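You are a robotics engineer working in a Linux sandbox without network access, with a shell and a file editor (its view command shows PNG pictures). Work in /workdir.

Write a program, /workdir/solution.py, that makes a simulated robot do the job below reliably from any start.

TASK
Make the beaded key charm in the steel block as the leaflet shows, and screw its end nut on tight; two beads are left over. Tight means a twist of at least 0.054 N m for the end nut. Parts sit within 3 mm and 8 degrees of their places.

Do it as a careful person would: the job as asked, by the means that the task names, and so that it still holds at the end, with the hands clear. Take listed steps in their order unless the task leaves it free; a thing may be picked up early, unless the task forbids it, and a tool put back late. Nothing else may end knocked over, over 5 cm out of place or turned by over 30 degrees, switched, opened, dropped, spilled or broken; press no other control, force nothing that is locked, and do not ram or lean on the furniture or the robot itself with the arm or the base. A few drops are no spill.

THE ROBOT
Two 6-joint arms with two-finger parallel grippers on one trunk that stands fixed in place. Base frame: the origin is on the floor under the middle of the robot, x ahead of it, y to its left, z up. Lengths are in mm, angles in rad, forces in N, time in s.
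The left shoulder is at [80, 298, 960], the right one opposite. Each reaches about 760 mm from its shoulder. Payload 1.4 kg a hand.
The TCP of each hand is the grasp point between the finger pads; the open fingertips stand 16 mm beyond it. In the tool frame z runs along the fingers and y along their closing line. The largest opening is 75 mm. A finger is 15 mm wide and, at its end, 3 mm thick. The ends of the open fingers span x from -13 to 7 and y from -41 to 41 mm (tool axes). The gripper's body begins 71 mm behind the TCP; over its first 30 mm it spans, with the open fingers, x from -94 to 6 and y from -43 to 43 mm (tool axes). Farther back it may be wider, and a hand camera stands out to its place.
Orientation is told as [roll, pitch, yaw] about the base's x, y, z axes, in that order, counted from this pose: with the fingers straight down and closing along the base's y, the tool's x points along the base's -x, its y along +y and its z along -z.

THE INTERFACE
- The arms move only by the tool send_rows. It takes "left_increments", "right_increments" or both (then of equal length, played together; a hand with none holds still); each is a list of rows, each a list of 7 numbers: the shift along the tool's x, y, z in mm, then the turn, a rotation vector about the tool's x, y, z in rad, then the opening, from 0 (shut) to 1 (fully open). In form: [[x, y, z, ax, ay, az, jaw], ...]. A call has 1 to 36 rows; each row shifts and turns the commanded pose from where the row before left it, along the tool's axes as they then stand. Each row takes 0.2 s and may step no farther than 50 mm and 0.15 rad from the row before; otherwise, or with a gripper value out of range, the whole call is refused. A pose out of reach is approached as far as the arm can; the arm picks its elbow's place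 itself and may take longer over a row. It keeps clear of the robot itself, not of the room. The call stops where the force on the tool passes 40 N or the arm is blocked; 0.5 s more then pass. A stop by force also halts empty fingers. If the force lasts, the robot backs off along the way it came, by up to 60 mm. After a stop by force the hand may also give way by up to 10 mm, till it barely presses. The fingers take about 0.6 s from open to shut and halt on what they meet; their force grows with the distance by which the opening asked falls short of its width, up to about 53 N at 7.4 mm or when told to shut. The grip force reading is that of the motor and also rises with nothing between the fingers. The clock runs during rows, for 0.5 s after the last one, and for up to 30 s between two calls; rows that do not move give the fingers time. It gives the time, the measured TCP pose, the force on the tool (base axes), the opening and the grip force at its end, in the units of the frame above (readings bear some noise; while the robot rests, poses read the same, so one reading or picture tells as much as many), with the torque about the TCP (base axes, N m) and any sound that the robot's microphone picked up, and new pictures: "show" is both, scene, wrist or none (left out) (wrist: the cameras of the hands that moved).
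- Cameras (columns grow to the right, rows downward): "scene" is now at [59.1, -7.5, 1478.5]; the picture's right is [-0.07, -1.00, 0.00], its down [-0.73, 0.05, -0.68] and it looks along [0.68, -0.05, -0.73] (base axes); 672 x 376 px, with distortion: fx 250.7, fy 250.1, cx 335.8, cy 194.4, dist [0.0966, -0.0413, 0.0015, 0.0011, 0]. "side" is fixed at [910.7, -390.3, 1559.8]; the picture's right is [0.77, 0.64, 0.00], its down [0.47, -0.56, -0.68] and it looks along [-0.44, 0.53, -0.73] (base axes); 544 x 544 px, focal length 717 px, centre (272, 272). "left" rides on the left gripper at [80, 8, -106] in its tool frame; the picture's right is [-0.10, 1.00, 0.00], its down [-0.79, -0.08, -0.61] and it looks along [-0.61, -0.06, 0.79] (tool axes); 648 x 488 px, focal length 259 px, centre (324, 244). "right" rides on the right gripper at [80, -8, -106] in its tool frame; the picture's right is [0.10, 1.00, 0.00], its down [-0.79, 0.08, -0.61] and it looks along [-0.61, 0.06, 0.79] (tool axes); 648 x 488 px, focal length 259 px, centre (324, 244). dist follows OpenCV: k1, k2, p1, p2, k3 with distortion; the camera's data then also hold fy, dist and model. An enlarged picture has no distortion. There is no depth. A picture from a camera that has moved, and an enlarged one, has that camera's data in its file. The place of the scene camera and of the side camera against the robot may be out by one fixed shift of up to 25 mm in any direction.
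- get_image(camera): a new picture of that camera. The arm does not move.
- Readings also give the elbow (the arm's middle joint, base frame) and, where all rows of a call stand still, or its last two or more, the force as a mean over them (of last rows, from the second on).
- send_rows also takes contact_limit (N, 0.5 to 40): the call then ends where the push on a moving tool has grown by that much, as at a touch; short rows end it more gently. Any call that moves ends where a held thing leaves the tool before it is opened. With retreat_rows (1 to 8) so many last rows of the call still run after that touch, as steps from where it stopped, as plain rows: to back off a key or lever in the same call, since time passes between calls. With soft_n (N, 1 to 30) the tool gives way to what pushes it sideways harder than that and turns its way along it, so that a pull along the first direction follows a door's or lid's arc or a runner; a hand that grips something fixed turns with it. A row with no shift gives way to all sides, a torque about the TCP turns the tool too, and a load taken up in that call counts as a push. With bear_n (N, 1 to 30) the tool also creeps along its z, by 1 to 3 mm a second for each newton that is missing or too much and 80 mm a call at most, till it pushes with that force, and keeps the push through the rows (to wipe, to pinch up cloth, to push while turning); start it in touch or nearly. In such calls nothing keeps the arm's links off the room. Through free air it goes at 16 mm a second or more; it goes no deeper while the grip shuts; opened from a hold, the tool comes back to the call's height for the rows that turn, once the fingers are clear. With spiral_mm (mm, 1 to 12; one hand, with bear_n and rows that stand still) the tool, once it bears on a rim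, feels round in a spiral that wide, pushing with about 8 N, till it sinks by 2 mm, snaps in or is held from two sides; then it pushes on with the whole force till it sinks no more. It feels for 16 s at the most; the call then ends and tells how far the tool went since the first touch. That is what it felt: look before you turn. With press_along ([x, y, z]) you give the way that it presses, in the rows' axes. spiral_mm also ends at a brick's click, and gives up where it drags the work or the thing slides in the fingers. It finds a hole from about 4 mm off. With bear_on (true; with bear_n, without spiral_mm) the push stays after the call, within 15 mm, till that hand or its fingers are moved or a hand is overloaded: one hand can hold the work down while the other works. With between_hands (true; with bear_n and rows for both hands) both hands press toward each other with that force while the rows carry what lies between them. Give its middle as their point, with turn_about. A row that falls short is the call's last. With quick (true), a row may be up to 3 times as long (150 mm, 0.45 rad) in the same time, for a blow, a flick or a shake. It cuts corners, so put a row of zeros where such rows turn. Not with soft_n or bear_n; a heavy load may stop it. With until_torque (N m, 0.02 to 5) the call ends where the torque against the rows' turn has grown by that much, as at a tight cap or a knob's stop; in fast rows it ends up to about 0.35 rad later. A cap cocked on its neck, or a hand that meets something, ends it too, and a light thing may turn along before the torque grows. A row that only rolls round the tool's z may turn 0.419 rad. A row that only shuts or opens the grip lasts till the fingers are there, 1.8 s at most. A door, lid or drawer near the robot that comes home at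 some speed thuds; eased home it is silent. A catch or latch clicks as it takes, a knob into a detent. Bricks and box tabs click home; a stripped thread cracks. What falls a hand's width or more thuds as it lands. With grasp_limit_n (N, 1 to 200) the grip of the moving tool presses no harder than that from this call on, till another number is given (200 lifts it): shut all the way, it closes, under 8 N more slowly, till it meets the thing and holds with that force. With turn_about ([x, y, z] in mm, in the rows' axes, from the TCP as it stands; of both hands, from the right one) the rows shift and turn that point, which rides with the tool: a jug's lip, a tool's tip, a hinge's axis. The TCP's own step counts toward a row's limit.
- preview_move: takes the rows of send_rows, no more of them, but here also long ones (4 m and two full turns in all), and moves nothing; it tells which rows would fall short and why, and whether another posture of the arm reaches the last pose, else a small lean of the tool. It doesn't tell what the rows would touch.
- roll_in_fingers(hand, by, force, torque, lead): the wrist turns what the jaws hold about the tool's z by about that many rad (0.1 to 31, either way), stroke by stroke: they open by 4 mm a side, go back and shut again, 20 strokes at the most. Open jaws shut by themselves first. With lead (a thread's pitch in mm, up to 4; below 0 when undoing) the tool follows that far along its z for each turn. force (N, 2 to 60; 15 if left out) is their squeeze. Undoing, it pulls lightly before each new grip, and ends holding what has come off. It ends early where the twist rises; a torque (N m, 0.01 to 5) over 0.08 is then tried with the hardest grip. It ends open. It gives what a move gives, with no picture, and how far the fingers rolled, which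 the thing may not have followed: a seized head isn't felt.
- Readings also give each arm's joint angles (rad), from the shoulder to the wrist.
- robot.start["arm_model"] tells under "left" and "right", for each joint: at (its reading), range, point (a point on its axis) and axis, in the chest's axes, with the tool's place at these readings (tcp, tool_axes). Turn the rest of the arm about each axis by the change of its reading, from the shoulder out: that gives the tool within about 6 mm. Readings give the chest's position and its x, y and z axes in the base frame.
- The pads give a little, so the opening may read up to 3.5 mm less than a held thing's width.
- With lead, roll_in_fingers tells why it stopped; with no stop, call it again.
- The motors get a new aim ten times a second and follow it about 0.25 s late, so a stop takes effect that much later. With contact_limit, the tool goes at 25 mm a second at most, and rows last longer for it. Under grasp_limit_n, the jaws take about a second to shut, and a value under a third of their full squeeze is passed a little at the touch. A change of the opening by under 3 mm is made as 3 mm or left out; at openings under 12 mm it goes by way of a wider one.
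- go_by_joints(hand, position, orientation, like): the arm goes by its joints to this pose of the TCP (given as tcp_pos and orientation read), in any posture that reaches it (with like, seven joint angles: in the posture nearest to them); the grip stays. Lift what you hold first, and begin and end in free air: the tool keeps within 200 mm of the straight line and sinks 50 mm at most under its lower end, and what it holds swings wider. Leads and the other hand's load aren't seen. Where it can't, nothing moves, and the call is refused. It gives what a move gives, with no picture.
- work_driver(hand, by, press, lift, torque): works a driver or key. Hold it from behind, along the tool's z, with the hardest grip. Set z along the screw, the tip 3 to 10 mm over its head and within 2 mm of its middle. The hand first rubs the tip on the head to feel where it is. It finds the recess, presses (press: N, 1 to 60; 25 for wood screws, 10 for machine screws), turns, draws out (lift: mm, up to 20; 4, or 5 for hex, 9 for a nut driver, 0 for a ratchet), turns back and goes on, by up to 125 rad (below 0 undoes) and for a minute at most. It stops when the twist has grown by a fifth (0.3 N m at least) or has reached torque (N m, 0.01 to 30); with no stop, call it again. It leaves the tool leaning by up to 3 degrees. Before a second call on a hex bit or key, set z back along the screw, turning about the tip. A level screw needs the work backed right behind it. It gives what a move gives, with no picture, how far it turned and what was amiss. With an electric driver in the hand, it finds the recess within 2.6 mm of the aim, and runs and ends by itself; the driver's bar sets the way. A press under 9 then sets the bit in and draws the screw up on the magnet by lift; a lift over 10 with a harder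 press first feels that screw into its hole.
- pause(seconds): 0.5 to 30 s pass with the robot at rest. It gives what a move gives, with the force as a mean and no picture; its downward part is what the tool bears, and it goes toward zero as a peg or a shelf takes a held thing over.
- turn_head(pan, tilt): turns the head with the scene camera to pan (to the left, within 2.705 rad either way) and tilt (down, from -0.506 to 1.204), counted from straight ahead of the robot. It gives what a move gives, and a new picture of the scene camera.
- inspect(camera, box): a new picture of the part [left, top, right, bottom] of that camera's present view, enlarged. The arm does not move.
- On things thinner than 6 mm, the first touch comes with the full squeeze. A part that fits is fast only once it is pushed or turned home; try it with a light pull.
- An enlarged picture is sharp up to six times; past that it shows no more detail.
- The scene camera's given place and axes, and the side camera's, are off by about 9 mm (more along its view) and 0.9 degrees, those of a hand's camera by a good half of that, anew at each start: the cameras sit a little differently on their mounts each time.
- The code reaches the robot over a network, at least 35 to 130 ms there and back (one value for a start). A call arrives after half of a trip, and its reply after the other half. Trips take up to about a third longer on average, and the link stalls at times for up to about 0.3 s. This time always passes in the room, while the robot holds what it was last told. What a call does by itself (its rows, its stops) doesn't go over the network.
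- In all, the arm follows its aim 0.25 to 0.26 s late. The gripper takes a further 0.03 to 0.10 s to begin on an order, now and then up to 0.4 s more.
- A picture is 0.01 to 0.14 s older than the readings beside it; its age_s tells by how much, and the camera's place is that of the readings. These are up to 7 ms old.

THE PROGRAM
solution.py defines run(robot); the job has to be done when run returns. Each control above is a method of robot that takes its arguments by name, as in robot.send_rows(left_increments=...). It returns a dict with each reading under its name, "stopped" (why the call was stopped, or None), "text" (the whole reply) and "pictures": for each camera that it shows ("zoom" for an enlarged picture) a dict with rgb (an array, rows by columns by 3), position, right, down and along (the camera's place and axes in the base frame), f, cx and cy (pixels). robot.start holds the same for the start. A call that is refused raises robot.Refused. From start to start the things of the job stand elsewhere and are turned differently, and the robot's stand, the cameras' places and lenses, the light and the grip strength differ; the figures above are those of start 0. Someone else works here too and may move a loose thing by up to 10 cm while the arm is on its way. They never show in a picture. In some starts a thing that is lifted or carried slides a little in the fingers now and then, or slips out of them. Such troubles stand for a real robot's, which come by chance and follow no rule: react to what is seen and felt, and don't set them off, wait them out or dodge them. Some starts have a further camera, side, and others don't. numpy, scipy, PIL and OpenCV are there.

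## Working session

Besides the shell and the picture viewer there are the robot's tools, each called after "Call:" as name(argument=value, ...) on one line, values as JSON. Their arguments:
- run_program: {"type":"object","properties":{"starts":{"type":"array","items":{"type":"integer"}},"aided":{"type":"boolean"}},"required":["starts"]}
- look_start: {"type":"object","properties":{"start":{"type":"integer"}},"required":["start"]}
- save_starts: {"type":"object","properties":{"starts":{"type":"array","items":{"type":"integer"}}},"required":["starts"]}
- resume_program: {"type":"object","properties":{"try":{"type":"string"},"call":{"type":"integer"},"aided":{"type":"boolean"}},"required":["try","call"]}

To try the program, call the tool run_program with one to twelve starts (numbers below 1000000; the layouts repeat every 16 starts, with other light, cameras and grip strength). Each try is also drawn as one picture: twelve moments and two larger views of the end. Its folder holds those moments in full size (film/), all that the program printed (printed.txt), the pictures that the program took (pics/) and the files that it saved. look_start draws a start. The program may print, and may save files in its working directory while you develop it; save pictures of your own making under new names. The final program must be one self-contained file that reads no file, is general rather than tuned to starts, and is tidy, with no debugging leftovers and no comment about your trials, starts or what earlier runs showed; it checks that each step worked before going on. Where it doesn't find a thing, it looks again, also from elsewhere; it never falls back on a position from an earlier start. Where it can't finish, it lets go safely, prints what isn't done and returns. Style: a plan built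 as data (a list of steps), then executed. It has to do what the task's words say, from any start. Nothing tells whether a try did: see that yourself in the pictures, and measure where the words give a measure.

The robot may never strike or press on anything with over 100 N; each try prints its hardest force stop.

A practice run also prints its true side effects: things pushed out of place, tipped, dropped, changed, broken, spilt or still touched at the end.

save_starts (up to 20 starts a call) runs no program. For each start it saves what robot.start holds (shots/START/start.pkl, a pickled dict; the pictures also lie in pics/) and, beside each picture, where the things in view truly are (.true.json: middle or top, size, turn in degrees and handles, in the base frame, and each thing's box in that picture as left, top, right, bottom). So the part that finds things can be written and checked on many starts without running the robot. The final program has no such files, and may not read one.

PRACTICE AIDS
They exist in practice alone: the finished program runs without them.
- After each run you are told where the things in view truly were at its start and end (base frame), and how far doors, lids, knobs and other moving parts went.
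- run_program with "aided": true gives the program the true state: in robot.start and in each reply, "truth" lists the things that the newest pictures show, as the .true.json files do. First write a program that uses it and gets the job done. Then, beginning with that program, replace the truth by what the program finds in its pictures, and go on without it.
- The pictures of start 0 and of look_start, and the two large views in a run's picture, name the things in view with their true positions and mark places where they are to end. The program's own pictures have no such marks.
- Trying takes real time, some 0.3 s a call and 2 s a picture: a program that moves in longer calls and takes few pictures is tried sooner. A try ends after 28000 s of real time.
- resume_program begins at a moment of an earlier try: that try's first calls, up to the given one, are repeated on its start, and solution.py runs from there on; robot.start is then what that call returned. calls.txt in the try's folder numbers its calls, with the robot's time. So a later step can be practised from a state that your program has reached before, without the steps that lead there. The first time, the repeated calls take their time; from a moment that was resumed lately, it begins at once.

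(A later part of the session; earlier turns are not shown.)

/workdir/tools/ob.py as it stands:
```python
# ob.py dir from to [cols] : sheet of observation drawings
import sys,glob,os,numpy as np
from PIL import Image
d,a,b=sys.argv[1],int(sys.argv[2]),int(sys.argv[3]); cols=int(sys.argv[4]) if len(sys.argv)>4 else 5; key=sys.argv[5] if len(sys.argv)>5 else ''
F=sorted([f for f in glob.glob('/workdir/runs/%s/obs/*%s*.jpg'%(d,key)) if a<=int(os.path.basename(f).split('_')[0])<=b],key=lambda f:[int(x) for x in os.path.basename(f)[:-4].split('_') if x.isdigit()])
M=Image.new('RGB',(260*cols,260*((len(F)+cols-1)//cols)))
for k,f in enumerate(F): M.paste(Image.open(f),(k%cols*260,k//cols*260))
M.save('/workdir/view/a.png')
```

```bash
cd /workdir && cat tools/lg.sh; tools/lg.sh 041_start320 283 345 200
```

```text
#!/bin/bash
# lg.sh dir from to [width]
awk -v a=$2 -v b=$3 '$1>=a && $1<=b' /workdir/runs/$1/log.txt | tr -s ' ' | sed 's/\[ /[/g; s/ \]/]/g; s/\. / /g; s/\.\]/]/g; s/<carry_out//; s/ F \[.*Mz/ Mz/' | cut -c1-${4:-150}
 283 344 l creep<pick_up 1 at [570.7 349.7 760] yl -9 45 lag [-1.4 -0.4 -6.9] [-0.1 0.3 -0.1] o 31.1 0 Mz 0.14
 284 345 l ease<pick_up 1 at [570.5 350 762.3] yl -9 45 lag [-1.2 -0.6 -2.4] [0.1 0.3 0.1] o 31.1 0 Mz 0.11
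 285 347 l close<pick_up<take 0 at [570.3 349.5 761.7] yl -9 45 lag [-1 -0.1 -1.7] [0 0.2 0.2] o 18.2 9 Mz -0.01
 286 348 l pick_up<take 2 at [568.8 349.8 803.5] yl -9 45 lag [0.5 -0.5 0.3] [0.1 -0.2 0.2] o 18.2 10 Mz 0.01
 286 348 CHECKPOINT holding
 287 352 r park<travel<bring 17 at [235.2 -399 1002.6] yl -0 0 lag [-0.2 -1.7 -2.6] [0.1 0.1 -0] o 38.5 0 Mz 0.02
 288 355 l travel<bring<insert 12 at [496.9 81.9 919.3] yl -69 45 lag [-0.7 -1.9 -0.3] [0.1 -0.3 0.2] o 18.2 9 Mz 0.02
 289 360 r travel<bring<insert 17 at [501.2 -14 948.3] yl 90 53 lag [-3.6 0.1 -4.2] [-0.1 0.2 0] o 38.5 0 Mz -0.03
 291 360 obs find_held q [49 39] shift [-1.5 3.6 3.2] [-1.3 -1.5 5.5] z [1.9 0.9 100]
 291 360 obs find_target q [34] shift [0.1 -2.8 -0.8] z [-2 -0.2 100]
 291 360 obs find_target q [68] shift [0 0.7 0.1] z [0.6 -0.1 100]
 291 360 heights [878.7 883.1]
 291 360 hold [5.3 -0.1 8.5] [-71 0 -70.5] target [-1 -5.9 112.9] load [0.2 11.3 28.7] yaw 149.8 apart 138
 292 361 l settle<line_up 1 at [496.5 69 910.1] yl -69 43 lag [-0 0.2 -2.4] [0.1 0.1 -0.2] o 18.2 10 Mz -0.08
 293 362 l settle<line_up 1 at [496.7 69.8 909.3] yl -69 43 lag [-0.3 -0.6 -1.6] [0.3 0.2 0.3] o 18.2 9 Mz 0.01
 295 362 obs find_held q [55 43] shift [-0.7 1.6 0.5] [-0.2 -1.4 1.2] z [-0.8 -8.6 99.6]
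 295 362 obs find_target q [47] shift [0.8 -3.9 -1.5] z [-1.2 0.2 100]
 295 362 obs find_target q [67] shift [0 2.5 -0.5] z [0.5 -0.3 100]
 295 362 heights [880.3 881.7]
 295 362 hold [6 -0.1 7.3] [-71.2 -0 -70.2] target [-1.5 0.4 113] load [0.2 -5.5 18.8] yaw 149.5 apart 137
 296 363 l settle<line_up 1 at [494.9 77.2 904.2] yl -69 45 lag [1.5 -1.2 3.1] [-0.3 -0.9 -0.3] o 18.2 10 Mz -0.01
 297 364 l settle<line_up 1 at [494.9 76.9 907.4] yl -69 46 lag [1.5 -1 -0] [-0.2 -0.1 0] o 18.2 10 Mz 0.01
 299 364 obs find_held q [53 45] shift [-0.2 0.6 0.1] [0.4 -2.7 -0.5] z [-0.5 -4 99.9]
 299 364 obs find_target q [40] shift [0.9 -4.7 -1.5] z [-1.6 0.1 100]
 299 364 obs find_target q [71] shift [0 -0.9 0.8] z [0.4 0.2 100]
 299 364 heights [881.6 882.8]
 299 364 hold [5.6 -0.1 7.9] [-71.5 -0.1 -69.9] target [-1.4 -0.4 114.2] load [-1.6 1.3 15.7] yaw 149.5 apart 142
 300 366 l creep<push_bead 1 at [496.8 75.5 905.9] yl -69 46 lag [-0.5 0 -2] [0.2 0.6 0.1] o 18.2 10 Mz -0.02
 301 366 l creep<push_bead 1 at [496.7 76.4 902.4] yl -69 46 lag [-0.4 -0.8 -2] [0.1 0.3 0] o 18.2 9 Mz 0.03
 302 367 l creep<push_bead 1 at [495.8 75 898.6] yl -69 46 lag [0.5 0.6 -1.7] [0.1 0.1 0] o 18.2 9 Mz -0.05
 303 368 l creep<push_bead 1 at [495.8 75.7 895.9] yl -69 46 lag [0.6 -0.2 -2.5] [0.1 0.1 -0] o 18.2 9 Mz 0.02
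 304 369 l creep<push_bead 1 at [495.6 75.1 891.8] yl -69 46 lag [0.8 0.5 -1.9] [0.1 0.1 0.1] o 18.2 9 Mz -0.02
 305 370 l creep<push_bead 1 at [495.6 76.4 887.8] yl -69 46 lag [0.9 -0.9 -1] [0.1 -0 -0.1] o 18.2 9 Mz -0.01
 307 370 obs find_held q [56 42] shift [-0.6 1.4 0.4] [0.8 -1.5 0.2] z [-2 -4.2 99.9]
 307 370 obs find_target q [34] shift [0.2 -2.6 -1.7] z [-2.4 0.7 100]
 307 370 obs find_target q [59] shift [0.1 -2.2 -2.5] z [0.3 0.6 100]
 307 370 heights [880.6 879.7]
 307 370 hold [5.8 -0.2 7.7] [-71.7 -0.3 -69.7] target [-2.2 -1.8 112.2] load [-0.2 2.4 -1.8] yaw 149.6 apart 148
 307 370 on_rod False
 308 371 l insert<thread 1 at [495.2 75.7 908.1] yl -69 45 lag [1 -0.2 0.7] [-0.1 -0.5 0] o 18.2 9 Mz -0.02
 310 371 obs find_held q [54 44] shift [-0.4 0.9 0.2] [0.6 -1.2 -0.2] z [-0.6 -4.4 99.9]
 310 371 obs find_target q [37] shift [0.4 -3.8 -1] z [-1.4 0.3 100]
 310 371 obs find_target q [71] shift [0.1 -1 0.9] z [0.6 0.2 100]
 310 371 heights [881.1 882.6]
 310 371 hold [5.8 -0.1 7.7] [-71.9 -0.4 -69.5] target [-1.8 -1.8 113.9] load [-0.9 1.8 16.7] yaw 149.5 apart 141
 311 373 l creep<push_bead 1 at [495.9 72.8 906.9] yl -69 45 lag [-0.1 0.9 -1.6] [-0 0.1 0.1] o 18.2 10 Mz -0.03
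 312 374 l creep<push_bead 1 at [495.9 75.2 903.5] yl -69 45 lag [-0 -1.5 -1.8] [-0 -0.2 -0.1] o 18.2 9 Mz 0.08
 313 374 l creep<push_bead 1 at [495.2 73.2 900.6] yl -69 45 lag [0.7 0.6 -2.4] [0 0 0] o 18.2 9 Mz 0.00
 314 375 l creep<push_bead 1 at [496.9 73.4 899.4] yl -69 46 lag [-0.9 0.4 -4.6] [0.2 0.4 0] o 18.2 10 Mz 0.06
 315 376 l creep<push_bead 1 at [499.4 72 899.2] yl -69 46 lag [-3.4 1.9 -8] [0.4 1.1 0.1] o 18.2 9 Mz -0.02
 316 377 l insert<thread 1 at [493.6 74.2 906] yl -69 45 lag [2.1 -0.6 2.3] [-0.2 -0.8 -0.1] o 18.2 9 Mz -0.03
 318 377 obs find_held q [59 45] shift [-0.5 1.1 0.3] [0.6 -2.1 -0.4] z [0.6 -6.2 99.8]
 318 377 obs find_target q [43] shift [1.3 -5.7 -1.9] z [-0.9 0.6 100]
 318 377 obs find_target q [70] shift [0.1 -0.5 0.5] z [0.5 0.2 100]
 318 377 heights [881.9 882.8]
 318 377 hold [5.6 -0.2 7.9] [-72.2 -0.5 -69.2] target [-1.9 -0.5 114.3] load [-2.4 -1.2 14.2] yaw 149.5 apart 141
 319 379 l creep<push_bead 1 at [494.9 75 904.5] yl -69 46 lag [0.8 0.6 0.3] [0.2 -0.5 0.3] o 18.2 9 Mz 0.12
 320 380 l creep<push_bead 1 at [496.2 74.6 902.8] yl -69 46 lag [-0.4 0.9 -1.4] [0.1 -0.1 -0] o 18.2 9 Mz -0.04
 321 380 l creep<push_bead 1 at [495 75.3 899.4] yl -69 46 lag [0.8 0.3 -1.6] [-0.1 0.1 0] o 18.2 10 Mz -0.01
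 322 381 l creep<push_bead 1 at [497.8 73.7 899.5] yl -69 47 lag [-1.9 1.8 -5.2] [0.3 0.9 0.1] o 18.2 10 Mz -0.03
 323 382 l creep<push_bead 1 at [500.5 73.5 899.5] yl -69 48 lag [-4.5 2.1 -8.6] [0.6 1.7 0.1] o 18.2 9 Mz 0.06
 324 383 l insert<thread 1 at [492.9 75.5 907.2] yl -69 46 lag [2.7 0 1.7] [-0.1 -0.5 0.2] o 18.2 9 Mz -0.02
 324 383 PRINT thread the round red bead: the round red bead does not go in its place
 325 388 r park<clear_out<regroup 17 at [233.4 -399 1002] yl -0 0 lag [1.6 -1.6 -2] [0.1 0 -0.1] o 38.5 0 Mz 0.05
 326 389 l shift<back_off 1 at [495.3 76.2 934.1] yl -69 46 lag [0.3 -0.6 -0.3] [-0 0 -0.2] o 18.2 9 Mz 0.00
 327 393 l park<clear_out<regroup 14 at [389 441.3 880.9] yl -0 0 lag [-0.5 -1.3 -0.9] [0 0.4 0] o 18.2 9 Mz 0.02
 334 393 obs fitted q [57] shift [-3.2 -2.2 -1.2] z [-0.5 -1 100]
 334 393 obs fitted q [43] shift [3.1 4.9 4.1] z [-0.3 2.1 100]
 334 393 obs fitted q [28] shift [4.7 -0.3 3.1] z [81.9 0.6 57.4]
 334 393 obs fitted q [32] shift [2.4 1.8 0.7] z [89.2 4.5 44.9]
 334 393 obs fitted q [22] shift [5.7 3 3.2] z [9.3 24.6 96.5]
 334 393 obs fitted q [59] shift [3.1 2.3 2.8] z [0.3 -0.3 100]
 334 393 obs fitted q [38] shift [-3.8 -0.8 -3.1] z [-88.2 -0.7 47]
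 334 393 obs fitted q [30] shift [4.6 5.1 5.4] z [-71.2 -66.3 23.1]
 334 393 obs fitted q [24] shift [0.9 -0.4 0.6] z [6.9 -99.7 2.3]
 334 393 obs fitted q [60] shift [-3.1 -2.3 -3.3] z [-48.8 -40.2 77.5]
 334 393 obs fitted q [26] shift [-2.9 5.5 -0.5] z [-12.4 96.6 22.7]
 334 393 obs fitted q [29] shift [1.5 1.4 1.1] z [-9.1 97.3 21.4]
 334 393 obs fitted q [22] shift [0.5 -0 0.3] z [2.4 99.9 2.4]
 334 393 obs fitted q [31] shift [1.6 2.1 1.1] z [-0.4 99.9 5.4]
 334 393 obs fitted q [53] shift [-1.2 -0.8 0.2] z [0.5 2.9 100]
 334 393 obs fitted q [62] shift [-1.4 0.2 1.1] z [0.3 2 100]
 334 393 obs fitted q [58] shift [-4.8 -0.2 -2] z [-0.6 0.3 100]
 334 393 obs fitted q [27] shift [0.4 -0.4 -0] z [80.1 -54.6 24.5]
 334 393 survey [('walnu', 437, 302, 756, 0), ('brass', 559, 252, 745, 0), ('end n', 511, -24, 749, 61), ('blue ', 512, 203, 755, 0), ('yello', 447, -109, 754, 0)] strays []
 334 393 STEP thread the round red bead cpu 58
 334 393 CHECKPOINT thread the round red bead
 334 393 CHECKPOINT holding
 335 404 l travel<bring<insert 16 at [498.1 77.8 918.5] yl -38 46 lag [-0.9 -2.1 -3] [-0.1 0.3 -0.2] o 18.2 9 Mz 0.05
 336 409 r travel<bring<insert 19 at [515.4 -19.5 932.3] yl 100 60 lag [-1.2 -0.5 -0.2] [-0.1 0 0] o 38.5 0 Mz -0.04
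 338 409 obs find_held q [48 44] shift [-0.8 0.8 0.2] [1.4 -0.3 0.4] z [-2.9 0.2 100]
 338 409 threads 3
 338 409 obs find_target q [47] shift [-0.2 -0.2 0.6] z [-0.3 -0.6 100]
 338 409 obs find_target q [75] shift [-0.3 1.3 0.1] z [0.5 -0 100]
 338 409 heights [882 882.4]
 338 409 hold [5.5 -0.1 8.1] [-72.1 -0.6 -69.2] target [-1.6 -0.3 114.2] load [2.8 2.4 26.7] yaw -179.8 apart 135
 339 410 l settle<line_up 1 at [494.6 76.4 910.3] yl -38 47 lag [0.4 -1 -1.5] [0 -0.2 0] o 18.2 9 Mz -0.03
 340 411 l settle<line_up 1 at [495.6 76.1 908.4] yl -39 46 lag [-0.5 -0.7 0.4] [0.1 -0.3 0.1] o 18.2 10 Mz -0.03
 342 411 obs find_held q [41 43] shift [2.2 -2.1 -0.9] [1.7 -0.5 0.7] z [-17.6 18.1 96.8]
 342 411 obs find_target q [56] shift [0 -0.2 0.6] z [-0.2 -0.3 100]
 342 411 obs find_target q [77] shift [-0.1 0.5 0.5] z [0.4 -0 100]
 342 411 heights [880.7 881.4]
 342 411 hold [4.5 -0.2 10.2] [-61.1 1.7 -79.2] target [-0.2 -2.6 113] load [0.5 1.5 17.1] yaw 179.7 apart 136
 343 413 l settle<line_up 1 at [495.2 72.7 909.5] yl -39 37 lag [1 0.1 -0.6] [-0 0.5 0.4] o 18.2 9 Mz 0.02
 345 413 obs find_held q [64 30] shift [-0.9 0.4 0.3] [-0.8 1.9 3.1] z [16.2 -19.3 96.8]
 345 413 threads 2
 345 413 obs find_target q [44] shift [-0.7 0.6 1.3] z [-0.4 -0.2 100]
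 345 413 obs find_target q [77] shift [-0.3 1.9 -0] z [0.5 -0.2 100]
 345 413 heights [880.2 880.6]
 345 413 hold [5.6 -0.2 8.4] [-71.7 0.2 -69.7] target [-1.3 -0.8 112.4] load [-1.3 -1.1 19] yaw 179.5 apart 129
```

```bash
cd /workdir && python tools/ob.py 041_start320 299 318 6 && tools/lg.sh 041_start320 372 440 170 | grep -v fitted | grep -v creep
```

```text
 379 442 l ease<pick_up 1 at [429.2 310.4 766.3] yl -81 45 lag [0.1 0.6 -1.3] [0.1 -0.1 0.1] o 28.0 0 Mz 0.00
 380 444 l close<pick_up<take 0 at [429.3 310.5 766] yl -81 45 lag [-0 0.5 -1] [0.2 0 -0] o 15.0 16 Mz 0.02
 381 446 l pick_up<take 2 at [431.2 310.4 809.3] yl -81 45 lag [-1.9 0.6 -0] [0.1 0.3 -0.1] o 15.0 16 Mz -0.01
 381 446 CHECKPOINT holding
 382 449 l travel<bring<insert 11 at [494.7 78.5 918] yl -61 45 lag [0.6 1.6 -1.1] [-0.2 0.1 -0.1] o 15.0 16 Mz -0.01
 383 450 r travel<bring<insert 1 at [515.3 -20 931.5] yl 100 60 lag [-1.1 -0 0.6] [-0 -0.1 0] o 38.5 0 Mz 0.03
 385 450 obs find_held q [49 29] shift [0 -0 2.3] [7.4 0.3 2.6] z [0.1 -1.2 100]
 385 450 obs find_target q [41] shift [0.7 -2.5 -0.8] z [-1.8 -0.5 100]
 385 450 obs find_target q [73] shift [0.1 -0.2 0.5] z [0.5 0.1 100]
 385 450 heights [890.5 879.2]
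 385 450 PRINT thread the walnut barrel bead: the hands do not agree on the place for the walnut barrel bead
 386 455 r park<clear_out<regroup 19 at [232.8 -400.7 1002.5] yl -0 0 lag [2.2 0 -2.5] [0.3 0.2 -0.2] o 38.5 0 Mz 0.06
 387 458 l park<clear_out<regroup 13 at [390 440.6 880.6] yl -0 1 lag [-1.5 -0.6 -0.6] [0.1 0.6 -0.1] o 15.0 16 Mz -0.01
 394 458 survey [('brass', 559, 252, 745, 0), ('end n', 511, -24, 749, 62), ('blue ', 512, 203, 754, 0), ('yello', 447, -109, 753, 0)] strays []
 394 458 STEP thread the walnut barrel bead cpu 69
 394 458 CHECKPOINT thread the walnut barrel bead
 394 458 CHECKPOINT holding
 395 469 l travel<bring<insert 16 at [498 83.6 917.2] yl -90 46 lag [0.7 0.2 -2.1] [-0.1 0.3 -0.2] o 15.0 16 Mz -0.01
 396 473 r travel<bring<insert 16 at [463.6 -8.2 944.5] yl 70 52 lag [3.8 -0.1 -0.3] [0.2 -0 0.1] o 38.5 0 Mz -0.04
 398 473 obs find_held q [58 42] shift [-0 2.5 0.5] [-0.8 0.3 0.7] z [-0 0.3 100]
 398 473 obs find_target q [56] shift [0.1 1.2 -0.7] z [-0.5 -0.1 100]
 398 473 obs find_target q [77] shift [-0.4 -1.1 -0] z [0.7 0.1 100]
 398 473 heights [881.8 881.2]
 398 473 hold [-0.3 -0.1 10] [-71.2 0.3 -70.2] target [-0.9 2.4 113.5] load [0.4 -0.5 29] yaw -100.3 apart 139
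 399 475 l settle<line_up 1 at [496.7 85.1 905.3] yl -90 46 lag [0.7 -0.5 1.8] [-0.2 -0.2 0.1] o 15.0 16 Mz 0.08
 400 476 l settle<line_up 1 at [496.5 84.1 905.3] yl -90 46 lag [0.9 0.5 1.7] [-0.2 -0.2 0.1] o 15.0 15 Mz -0.01
 401 477 l settle<line_up 1 at [497.9 85 906.6] yl -90 47 lag [-0.5 -0.4 0.5] [-0.1 -0 0.1] o 15.0 16 Mz 0.06
 403 477 obs find_held q [60 45] shift [-0 0.6 0.1] [-1.9 -5.1 0.2] z [-1 1.6 100]
 403 477 obs find_target q [58] shift [0 0.9 -1.1] z [-0.4 0.7 100]
 403 477 obs find_target q [77] shift [-0.3 -1.2 0.2] z [0.6 -0 100]
 403 477 heights [881.8 881.4]
 403 477 hold [-0.8 -0.2 10.7] [-71.5 0.1 -70] target [-0.4 3.6 113.6] load [-0.4 -1.3 18.3] yaw -99.5 apart 143
 412 483 obs find_held q [62 44] shift [-0 1.7 0.3] [-1.5 -4.3 -0.3] z [-0.9 3.3 99.9]
 412 483 obs find_target q [66] shift [-0 1.7 0.5] z [2 3.1 99.9]
 412 483 obs find_target q [82] shift [-0.4 -1 2.5] z [3.4 2.9 99.9]
 412 483 heights [881.7 883.9]
 412 483 hold [-1.1 -0.2 11.1] [-71.5 0.3 -70] target [1.3 3.2 114.8] load [0.2 0.1 -2.2] yaw -98.5 apart 151
 412 483 on_rod True
 414 486 l open<release<thread 0 at [498.9 85.3 872.9] yl -90 48 lag [-0.6 0.6 -1.9] [0.1 0.3 -0] o 30.8 0 Mz 0.02
 415 487 l shift<release 1 at [498.3 121.6 910.9] yl -91 47 lag [0.1 -2.7 0.5] [-0 0.1 0.2] o 30.8 0 Mz 0.01
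 416 487 obs in_place q [56] shift [-0.6 5.1 1.1] z [-0.5 -0.5 100]
 416 487 colour walnut barrel bead [29 -17.6 -95.6] misfit 0.4
 416 487 STEP thread the brass spacer bead cpu 70
 416 487 CHECKPOINT thread the brass spacer bead
 416 487 grip left brass spacer bead cost 2.9 yl 46 37 hold [3.3 -0 14.4] [-60.9 0 -79.3] open 29 cpu 0.2
 416 487 grip left brass spacer bead cost 2.9 yl 46 37 hold [3.3 -0 14.4] [-60.9 0 -79.3] open 29 cpu 0.1
 417 491 l travel<pick_up<take 15 at [536.3 238.9 819.4] yl -0 23 lag [-0.9 -0.1 -1.1] [0.1 0.1 0] o 28.0 0 Mz -0.05
 418 491 obs examine q [73] shift [-4.2 3.3 2.5] z [-0.6 -0.6 100]
 418 491 colour brass spacer bead [21.4 -58.3 -66.3] misfit 1.3
 418 491 part brass spacer bead [556.4 255.6 745.3] tilt 0 TRUE [15.6 -10.6 -0.3] tilt 0 yaw -70.0
 418 491 grip left brass spacer bead cost 3.2 yl 33 45 hold [3.9 -0 13.9] [-70.7 0 -70.7] open 29 cpu 0.2
 419 494 l travel<pick_up<take 7 at [551 252.3 821.6] yl 33 45 lag [-0.6 -0.5 1.3] [0.1 0.1 -0.1] o 28.0 0 Mz -0.08
 420 494 obs examine q [72 66] shift [-1.9 -0 2.1] [-2.7 -3.7 3.3] z [-1.2 -1 100]
 420 494 colour brass spacer bead [23.2 -60.9 -67.8] misfit 1.5
 420 494 part brass spacer bead [557.9 254 745.3] tilt 0 TRUE [14.1 -9 -0.3] tilt 0 yaw -70.0
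 420 494 grip left brass spacer bead cost 2.8 yl 30 45 hold [3.9 -0 13.9] [-70.7 0 -70.7] open 29 cpu 0.2
 421 496 l travel<pick_up<take 2 at [553.1 251.4 783.7] yl 30 45 lag [-1.3 -1 0.2] [-0.1 0.4 -0] o 28.0 0 Mz 0.04
 422 496 l settle<pick_up 1 at [551.2 250.6 773.3] yl 30 45 lag [0.5 -0.2 0.6] [0.1 -0.1 -0.1] o 28.0 0 Mz 0.04
 429 502 l ease<pick_up 1 at [552.2 249 761.3] yl 30 45 lag [-0.4 1.4 -1.9] [-0.1 0.1 -0] o 28.0 0 Mz -0.07
 430 504 l close<pick_up<take 0 at [551.8 250.2 760.5] yl 30 45 lag [-0.1 0.2 -1.1] [-0 -0.2 -0.2] o 15.0 11 Mz 0.00
 431 505 l pick_up<take 2 at [550.2 251.6 802] yl 30 45 lag [1.5 -1.1 0.9] [-0.1 -0.5 -0.1] o 15.0 10 Mz 0.04
 431 505 CHECKPOINT holding
 432 510 r park<travel<bring 16 at [234.5 -403.8 1003.4] yl 0 0 lag [0.5 3.2 -3.4] [0.1 0.2 -0.4] o 38.5 0 Mz 0.04
 433 514 l travel<bring<insert 17 at [495.6 80.9 920.6] yl -59 45 lag [-0.8 -0.4 -2.4] [0.1 -0.4 -0.2] o 15.0 10 Mz 0.01
 434 518 r travel<bring<insert 17 at [496.4 -22.4 932.8] yl 90 60 lag [1.3 1 -0.7] [0.2 -0.1 -0.2] o 38.5 0 Mz -0.05
 436 518 obs find_held q [43 25] shift [-2.7 4.5 3.4] [2.6 0.6 -10.5] z [0.4 0.5 100]
 436 518 obs find_target q [57] shift [0.6 -5.3 -0.9] z [-0.6 -0.2 100]
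 436 518 obs find_target q [51] shift [-2.8 -1.2 11.4] z [2.6 0.4 100]
 436 518 heights [883.7 891.9]
 436 518 PRINT thread the brass spacer bead: the hands do not agree on the place for the brass spacer bead
 437 523 r park<clear_out<regroup 17 at [234.7 -397.8 999.3] yl -0 0 lag [0.3 -2.8 0.7] [0.2 0.1 -0.1] o 38.5 0 Mz 0.04
 438 526 l park<clear_out<regroup 13 at [388.5 439.5 880.5] yl -0 0 lag [-0.1 0.5 -0.5] [0 0.4 0.1] o 15.0 9 Mz -0.03
```

View /workdir/view/a.png

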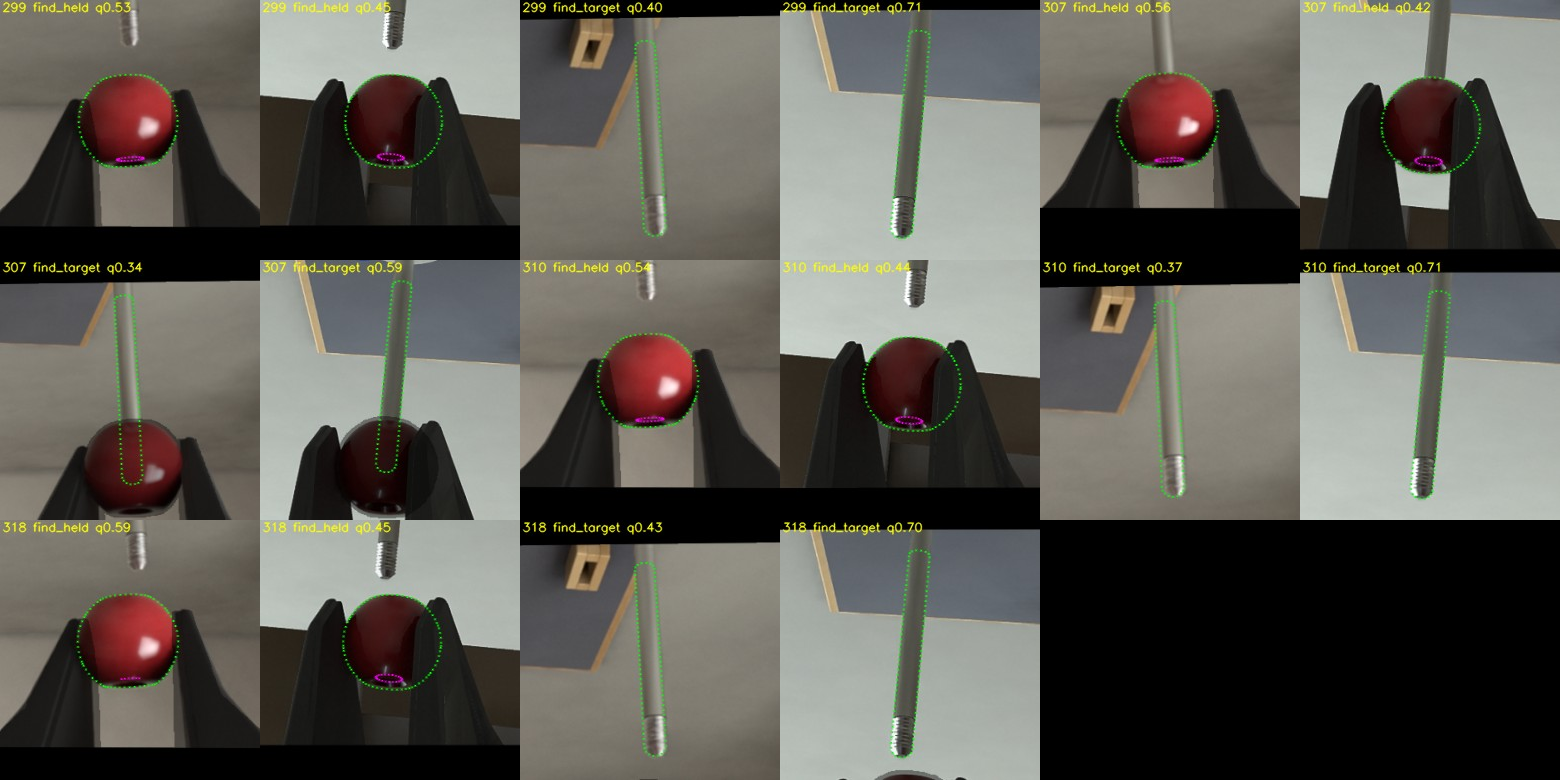

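```bash
cd /workdir && cat tools/pic.py; cat tools/ob.py; python tools/pic.py 4 400 041_start320:384,385,435,436; cp view/a.png view/b.png; tools/lg.sh 041_start318 335 400 170 | grep -v fitted | grep -v creep | head -70
```

```text
import sys,glob,cv2,numpy as np
# pic.py cols width RUN:call,call  -> view/a.png (pictures that inspect calls gave)
cols,w=int(sys.argv[1]),int(sys.argv[2]); ims=[]
for a in sys.argv[3:]:
    run,calls=a.split(':'); ins=[int(l.split()[0]) for l in open(f'/workdir/runs/{run}/calls.txt') if 'inspect' in l]
    files=sorted(glob.glob(f'/workdir/runs/{run}/pics/*_zoom.png'),key=lambda f:int(f.split('/')[-1].split('_')[0]))
    for c in map(int,calls.split(',')):
        im=cv2.imread(files[ins.index(c)]); im=cv2.resize(im,(w,w*3//4),interpolation=cv2.INTER_AREA); cv2.putText(im,f'{run[-7:]} {c}',(3,14),0,.5,(0,255,255),1); ims.append(im)
while len(ims)%cols: ims.append(0*ims[0])
cv2.imwrite('/workdir/view/a.png',np.vstack([np.hstack(ims[i:i+cols]) for i in range(0,len(ims),cols)]))
# ob.py dir from to [cols] : sheet of observation drawings
import sys,glob,os,numpy as np
from PIL import Image
d,a,b=sys.argv[1],int(sys.argv[2]),int(sys.argv[3]); cols=int(sys.argv[4]) if len(sys.argv)>4 else 5; key=sys.argv[5] if len(sys.argv)>5 else ''
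F=sorted([f for f in glob.glob('/workdir/runs/%s/obs/*%s*.jpg'%(d,key)) if a<=int(os.path.basename(f).split('_')[0])<=b],key=lambda f:[int(x) for x in os.path.basename(f)[:-4].split('_') if x.isdigit()])
M=Image.new('RGB',(260*cols,260*((len(F)+cols-1)//cols)))
for k,f in enumerate(F): M.paste(Image.open(f),(k%cols*260,k//cols*260))
M.save('/workdir/view/a.png')
 335 448 r settle<pick_up 1 at [553.7 -237.5 781.4] yl 78 45 lag [0.1 0.2 -0.6] [-0 -0 -0.1] o 31.0 0 Mz -0.01
 339 453 r close<pick_up<take 0 at [553.6 -236.5 764.9] yl 77 45 lag [0.2 -0.8 -0.8] [-0.3 0.1 0.2] o 15.1 12 Mz -0.04
 340 455 r pick_up<take 2 at [553.2 -236.5 809.2] yl 78 45 lag [0.6 -0.9 0.6] [-0.2 -0 -0.2] o 15.1 13 Mz -0.02
 340 455 CHECKPOINT holding
 341 458 r travel<bring<insert 11 at [551.5 16.5 911.5] yl 69 45 lag [2.4 -0.2 4.2] [0.5 -0.7 0] o 15.1 13 Mz 0.02
 342 459 l travel<bring<insert 2 at [547.6 122.9 950.6] yl -90 53 lag [0.4 0.3 -2.2] [0.1 0.1 -0] o 31.0 0 Mz -0.02
 344 459 obs find_held q [63 39] shift [0.2 -0.4 0.8] [-0.2 -3.2 0.2] z [-0.5 1.7 100]
 344 459 obs find_target q [42] shift [0.5 0.4 2.4] z [-2.1 1.7 100]
 344 459 obs find_target q [46] shift [1.5 -0.8 1.3] z [-1.2 1.1 100]
 344 459 heights [882.5 883.5]
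 344 459 hold [2.8 -0.3 10.5] [-71.1 0.1 -70.3] target [1.5 3.4 115] load [-4 -4.2 19.1] yaw -100.0 apart 141
 345 460 r settle<line_up 1 at [556.4 20 910.6] yl 68 43 lag [-0.6 1.3 -1.6] [0.1 0.1 0.1] o 15.1 12 Mz 0.06
 346 461 r settle<line_up 1 at [554.6 20.3 907.1] yl 68 44 lag [1.2 1.1 1.9] [-0.1 -0.2 0.1] o 15.1 13 Mz -0.02
 347 462 r settle<line_up 1 at [555.2 20.6 908.3] yl 69 43 lag [0.6 0.7 0.8] [0.2 -0.1 -0.1] o 15.1 12 Mz 0.12
 349 462 obs find_held q [65 20] shift [0.4 0.3 -0.1] [-0.4 -0.1 -1.8] z [1 3.9 99.9]
 349 462 obs find_target q [45] shift [-0.3 -1.1 0.2] z [-1.2 1.7 100]
 349 462 obs find_target q [45] shift [0.7 -4 1] z [-1.2 1.2 100]
 349 462 heights [882.4 885.7]
 350 464 r shift<line_up 1 at [556.3 20.6 915.2] yl 69 43 lag [-0.5 0.8 1.9] [0.2 -0.1 -0.1] o 15.1 12 Mz -0.01
 352 464 obs find_held q [64 23] shift [-0 -0.6 0.1] [-1.8 -0 -1.5] z [1.7 3.1 99.9]
 352 464 obs find_target q [40] shift [0.6 -1.1 0.4] z [-1.7 1.9 100]
 352 464 obs find_target q [46] shift [1.6 -5.4 0.8] z [-1.2 1.8 100]
 352 464 heights [882.4 885.9]
 352 464 hold [2.6 -0.2 10.8] [-71.1 0.1 -70.3] target [3 5 116.2] load [-0.8 -1.6 21.4] yaw -99.9 apart 140
 352 464 PRINT start the end nut: the right arm cannot reach there
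 353 469 l park<clear_out<regroup 17 at [235 439.8 1000.4] yl -0 -0 lag [-0 0.2 -0.4] [0.2 -0 0.2] o 31.0 0 Mz -0.02
 354 473 r park<clear_out<regroup 16 at [447.2 -439.3 878.3] yl 1 -0 lag [-1 -0.7 1.7] [-0.3 -0.1 -0.3] o 15.1 12 Mz -0.02
 361 473 survey [('blue ', 553, 159, 754, 0), ('yello', 520, -156, 753, 0)] strays []
 361 473 STEP start the end nut cpu 52
 361 473 CHECKPOINT start the end nut
 361 473 CHECKPOINT holding
 362 482 r travel<bring<insert 16 at [554.2 17.7 915.1] yl 69 46 lag [-0.3 -0.9 -0.2] [-0.2 0.2 -0] o 15.1 12 Mz -0.01
 363 486 l travel<bring<insert 16 at [531.1 120.1 948.8] yl -80 53 lag [-0.5 0.1 -0.5] [0.1 0 0] o 31.0 0 Mz -0.02
 365 486 obs find_held q [64 18] shift [0.1 -0.3 -0] [-2.4 0.2 -2.9] z [-0.4 -0.6 100]
 365 486 obs find_target q [42] shift [0.2 0.8 1.8] z [-2.4 1.5 100]
 365 486 obs find_target q [48] shift [1.8 -3.1 2.6] z [-1.6 1.6 100]
 365 486 heights [882.1 885.3]
 365 486 hold [2.8 -0.2 10.6] [-71.1 0.1 -70.3] target [0.8 2.7 115.7] load [-0.6 -2.1 22] yaw -100.0 apart 137
 366 487 r settle<line_up 1 at [556.3 18.9 911.1] yl 68 44 lag [-1.3 1.6 -1.3] [-0.1 0 0.1] o 15.1 12 Mz 0.00
 367 488 r settle<line_up 1 at [555.4 19.8 908.8] yl 68 44 lag [-0.4 0.7 1] [0.1 0.1 0.1] o 15.1 13 Mz 0.01
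 369 488 obs find_held q [63 23] shift [0.3 0 0.1] [0.3 0.3 3.4] z [-0.2 3.1 100]
 369 488 obs find_target q [44] shift [-0 -2.8 -0.8] z [-1.5 1.7 100]
 369 488 obs find_target q [40] shift [-2.1 -4.1 -4.6] z [-0.8 -1.3 100]
 369 488 heights [884.4 878.1]
 370 490 r shift<line_up 1 at [554.6 21 915.7] yl 69 44 lag [0.4 -0.5 2.1] [0.1 0.1 0] o 15.1 12 Mz -0.01
 372 490 obs find_held q [65 40] shift [0.6 0.8 -0.2] [-1.6 -2.3 -2.8] z [-0.7 2.7 100]
 372 490 obs find_target q [43] shift [-0.6 -1.8 0.2] z [-2.7 1.8 99.9]
 372 490 obs find_target q [45] shift [0.4 -2.7 -0.1] z [-1.1 0.1 100]
 372 490 heights [883.3 884.5]
 372 490 hold [3.4 -0.3 9.7] [-71.1 0.2 -70.3] target [0.8 2.7 115.9] load [-0.6 -0.1 22.5] yaw -100.0 apart 135
 373 491 r settle<line_up 1 at [554.7 21 908.3] yl 69 44 lag [0.6 0.5 1.4] [0.1 0.1 -0] o 15.1 12 Mz 0.05
 375 491 obs find_held q [62 22] shift [0.6 0.9 -0.2] [1.3 -0.7 2.9] z [-1 3.5 99.9]
 375 491 obs find_target q [43] shift [-0.5 -2.3 -0.3] z [-1.6 1.7 100]
 375 491 obs find_target q [42] shift [-2.7 -3.3 -5] z [-0.7 -1.8 100]
 375 491 heights [885.1 877.8]
 376 493 r shift<line_up 1 at [554.2 21.3 915.1] yl 69 44 lag [1.1 0.1 2.7] [0.2 -0.1 -0] o 15.1 12 Mz 0.01
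 378 493 obs find_held q [61 43] shift [0.7 1 -0.2] [-1.8 -1.7 -2.8] z [-0.2 3.8 99.9]
 378 493 obs find_target q [42] shift [-0.4 -1.3 0.2] z [-2.3 1.9 100]
 378 493 obs find_target q [48] shift [0.6 -2.8 -0.5] z [-1.8 1.8 100]
 378 493 heights [883.6 884.3]
 378 493 hold [3.4 -0.3 9.7] [-71.2 0.3 -70.2] target [0.9 2.8 115.9] load [-1 0.2 21.8] yaw -100.0 apart 135
 379 495 r settle<line_up 1 at [556 22.4 914.8] yl 69 44 lag [-0.6 -0.9 -5] [-0.3 0.3 -0.1] o 15.1 12 Mz 0.00
 380 495 r settle<line_up 1 at [556.5 22.4 912.3] yl 69 44 lag [-1.1 -0.9 -2.5] [0.1 0.3 -0.1] o 15.1 12 Mz 0.03
 381 496 r settle<line_up 1 at [556.1 22.2 910.9] yl 69 44 lag [-0.7 -0.6 -1.2] [-0.1 0.2 0] o 15.1 12 Mz 0.01
 383 496 obs find_held q [62 35] shift [0.6 0.9 -0.2] [-2.5 -1.2 -2.5] z [-1.1 2.9 100]
 383 496 obs find_target q [45] shift [0.6 -2.7 -0.3] z [-1 1.5 100]
 383 496 obs find_target q [50] shift [1 -3.2 -0.4] z [-1.4 1.2 100]
 383 496 heights [883.4 883.9]
 383 496 hold [3.5 -0.3 9.6] [-71.2 0.4 -70.2] target [1.7 0.8 115.6] load [-0 2.9 18] yaw -100.0 apart 136
 390 502 obs find_beads q [51] shift [1.7 0.1 -0.3] z [-1.1 2.6 100]
```

View /workdir/view/b.png

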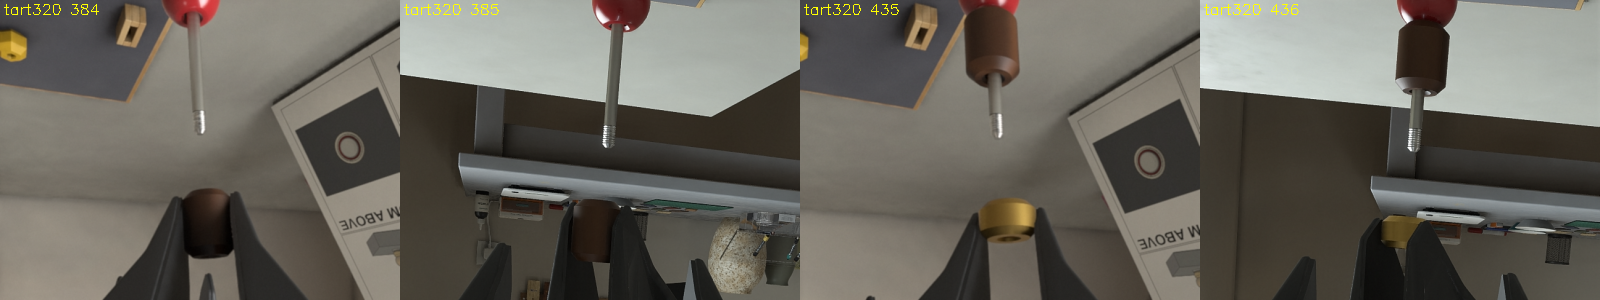

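```bash
cd /workdir && cat src/*.py > solution.py && python -c "import solution" && rm -rf __pycache__
```

```text
(no output)
```

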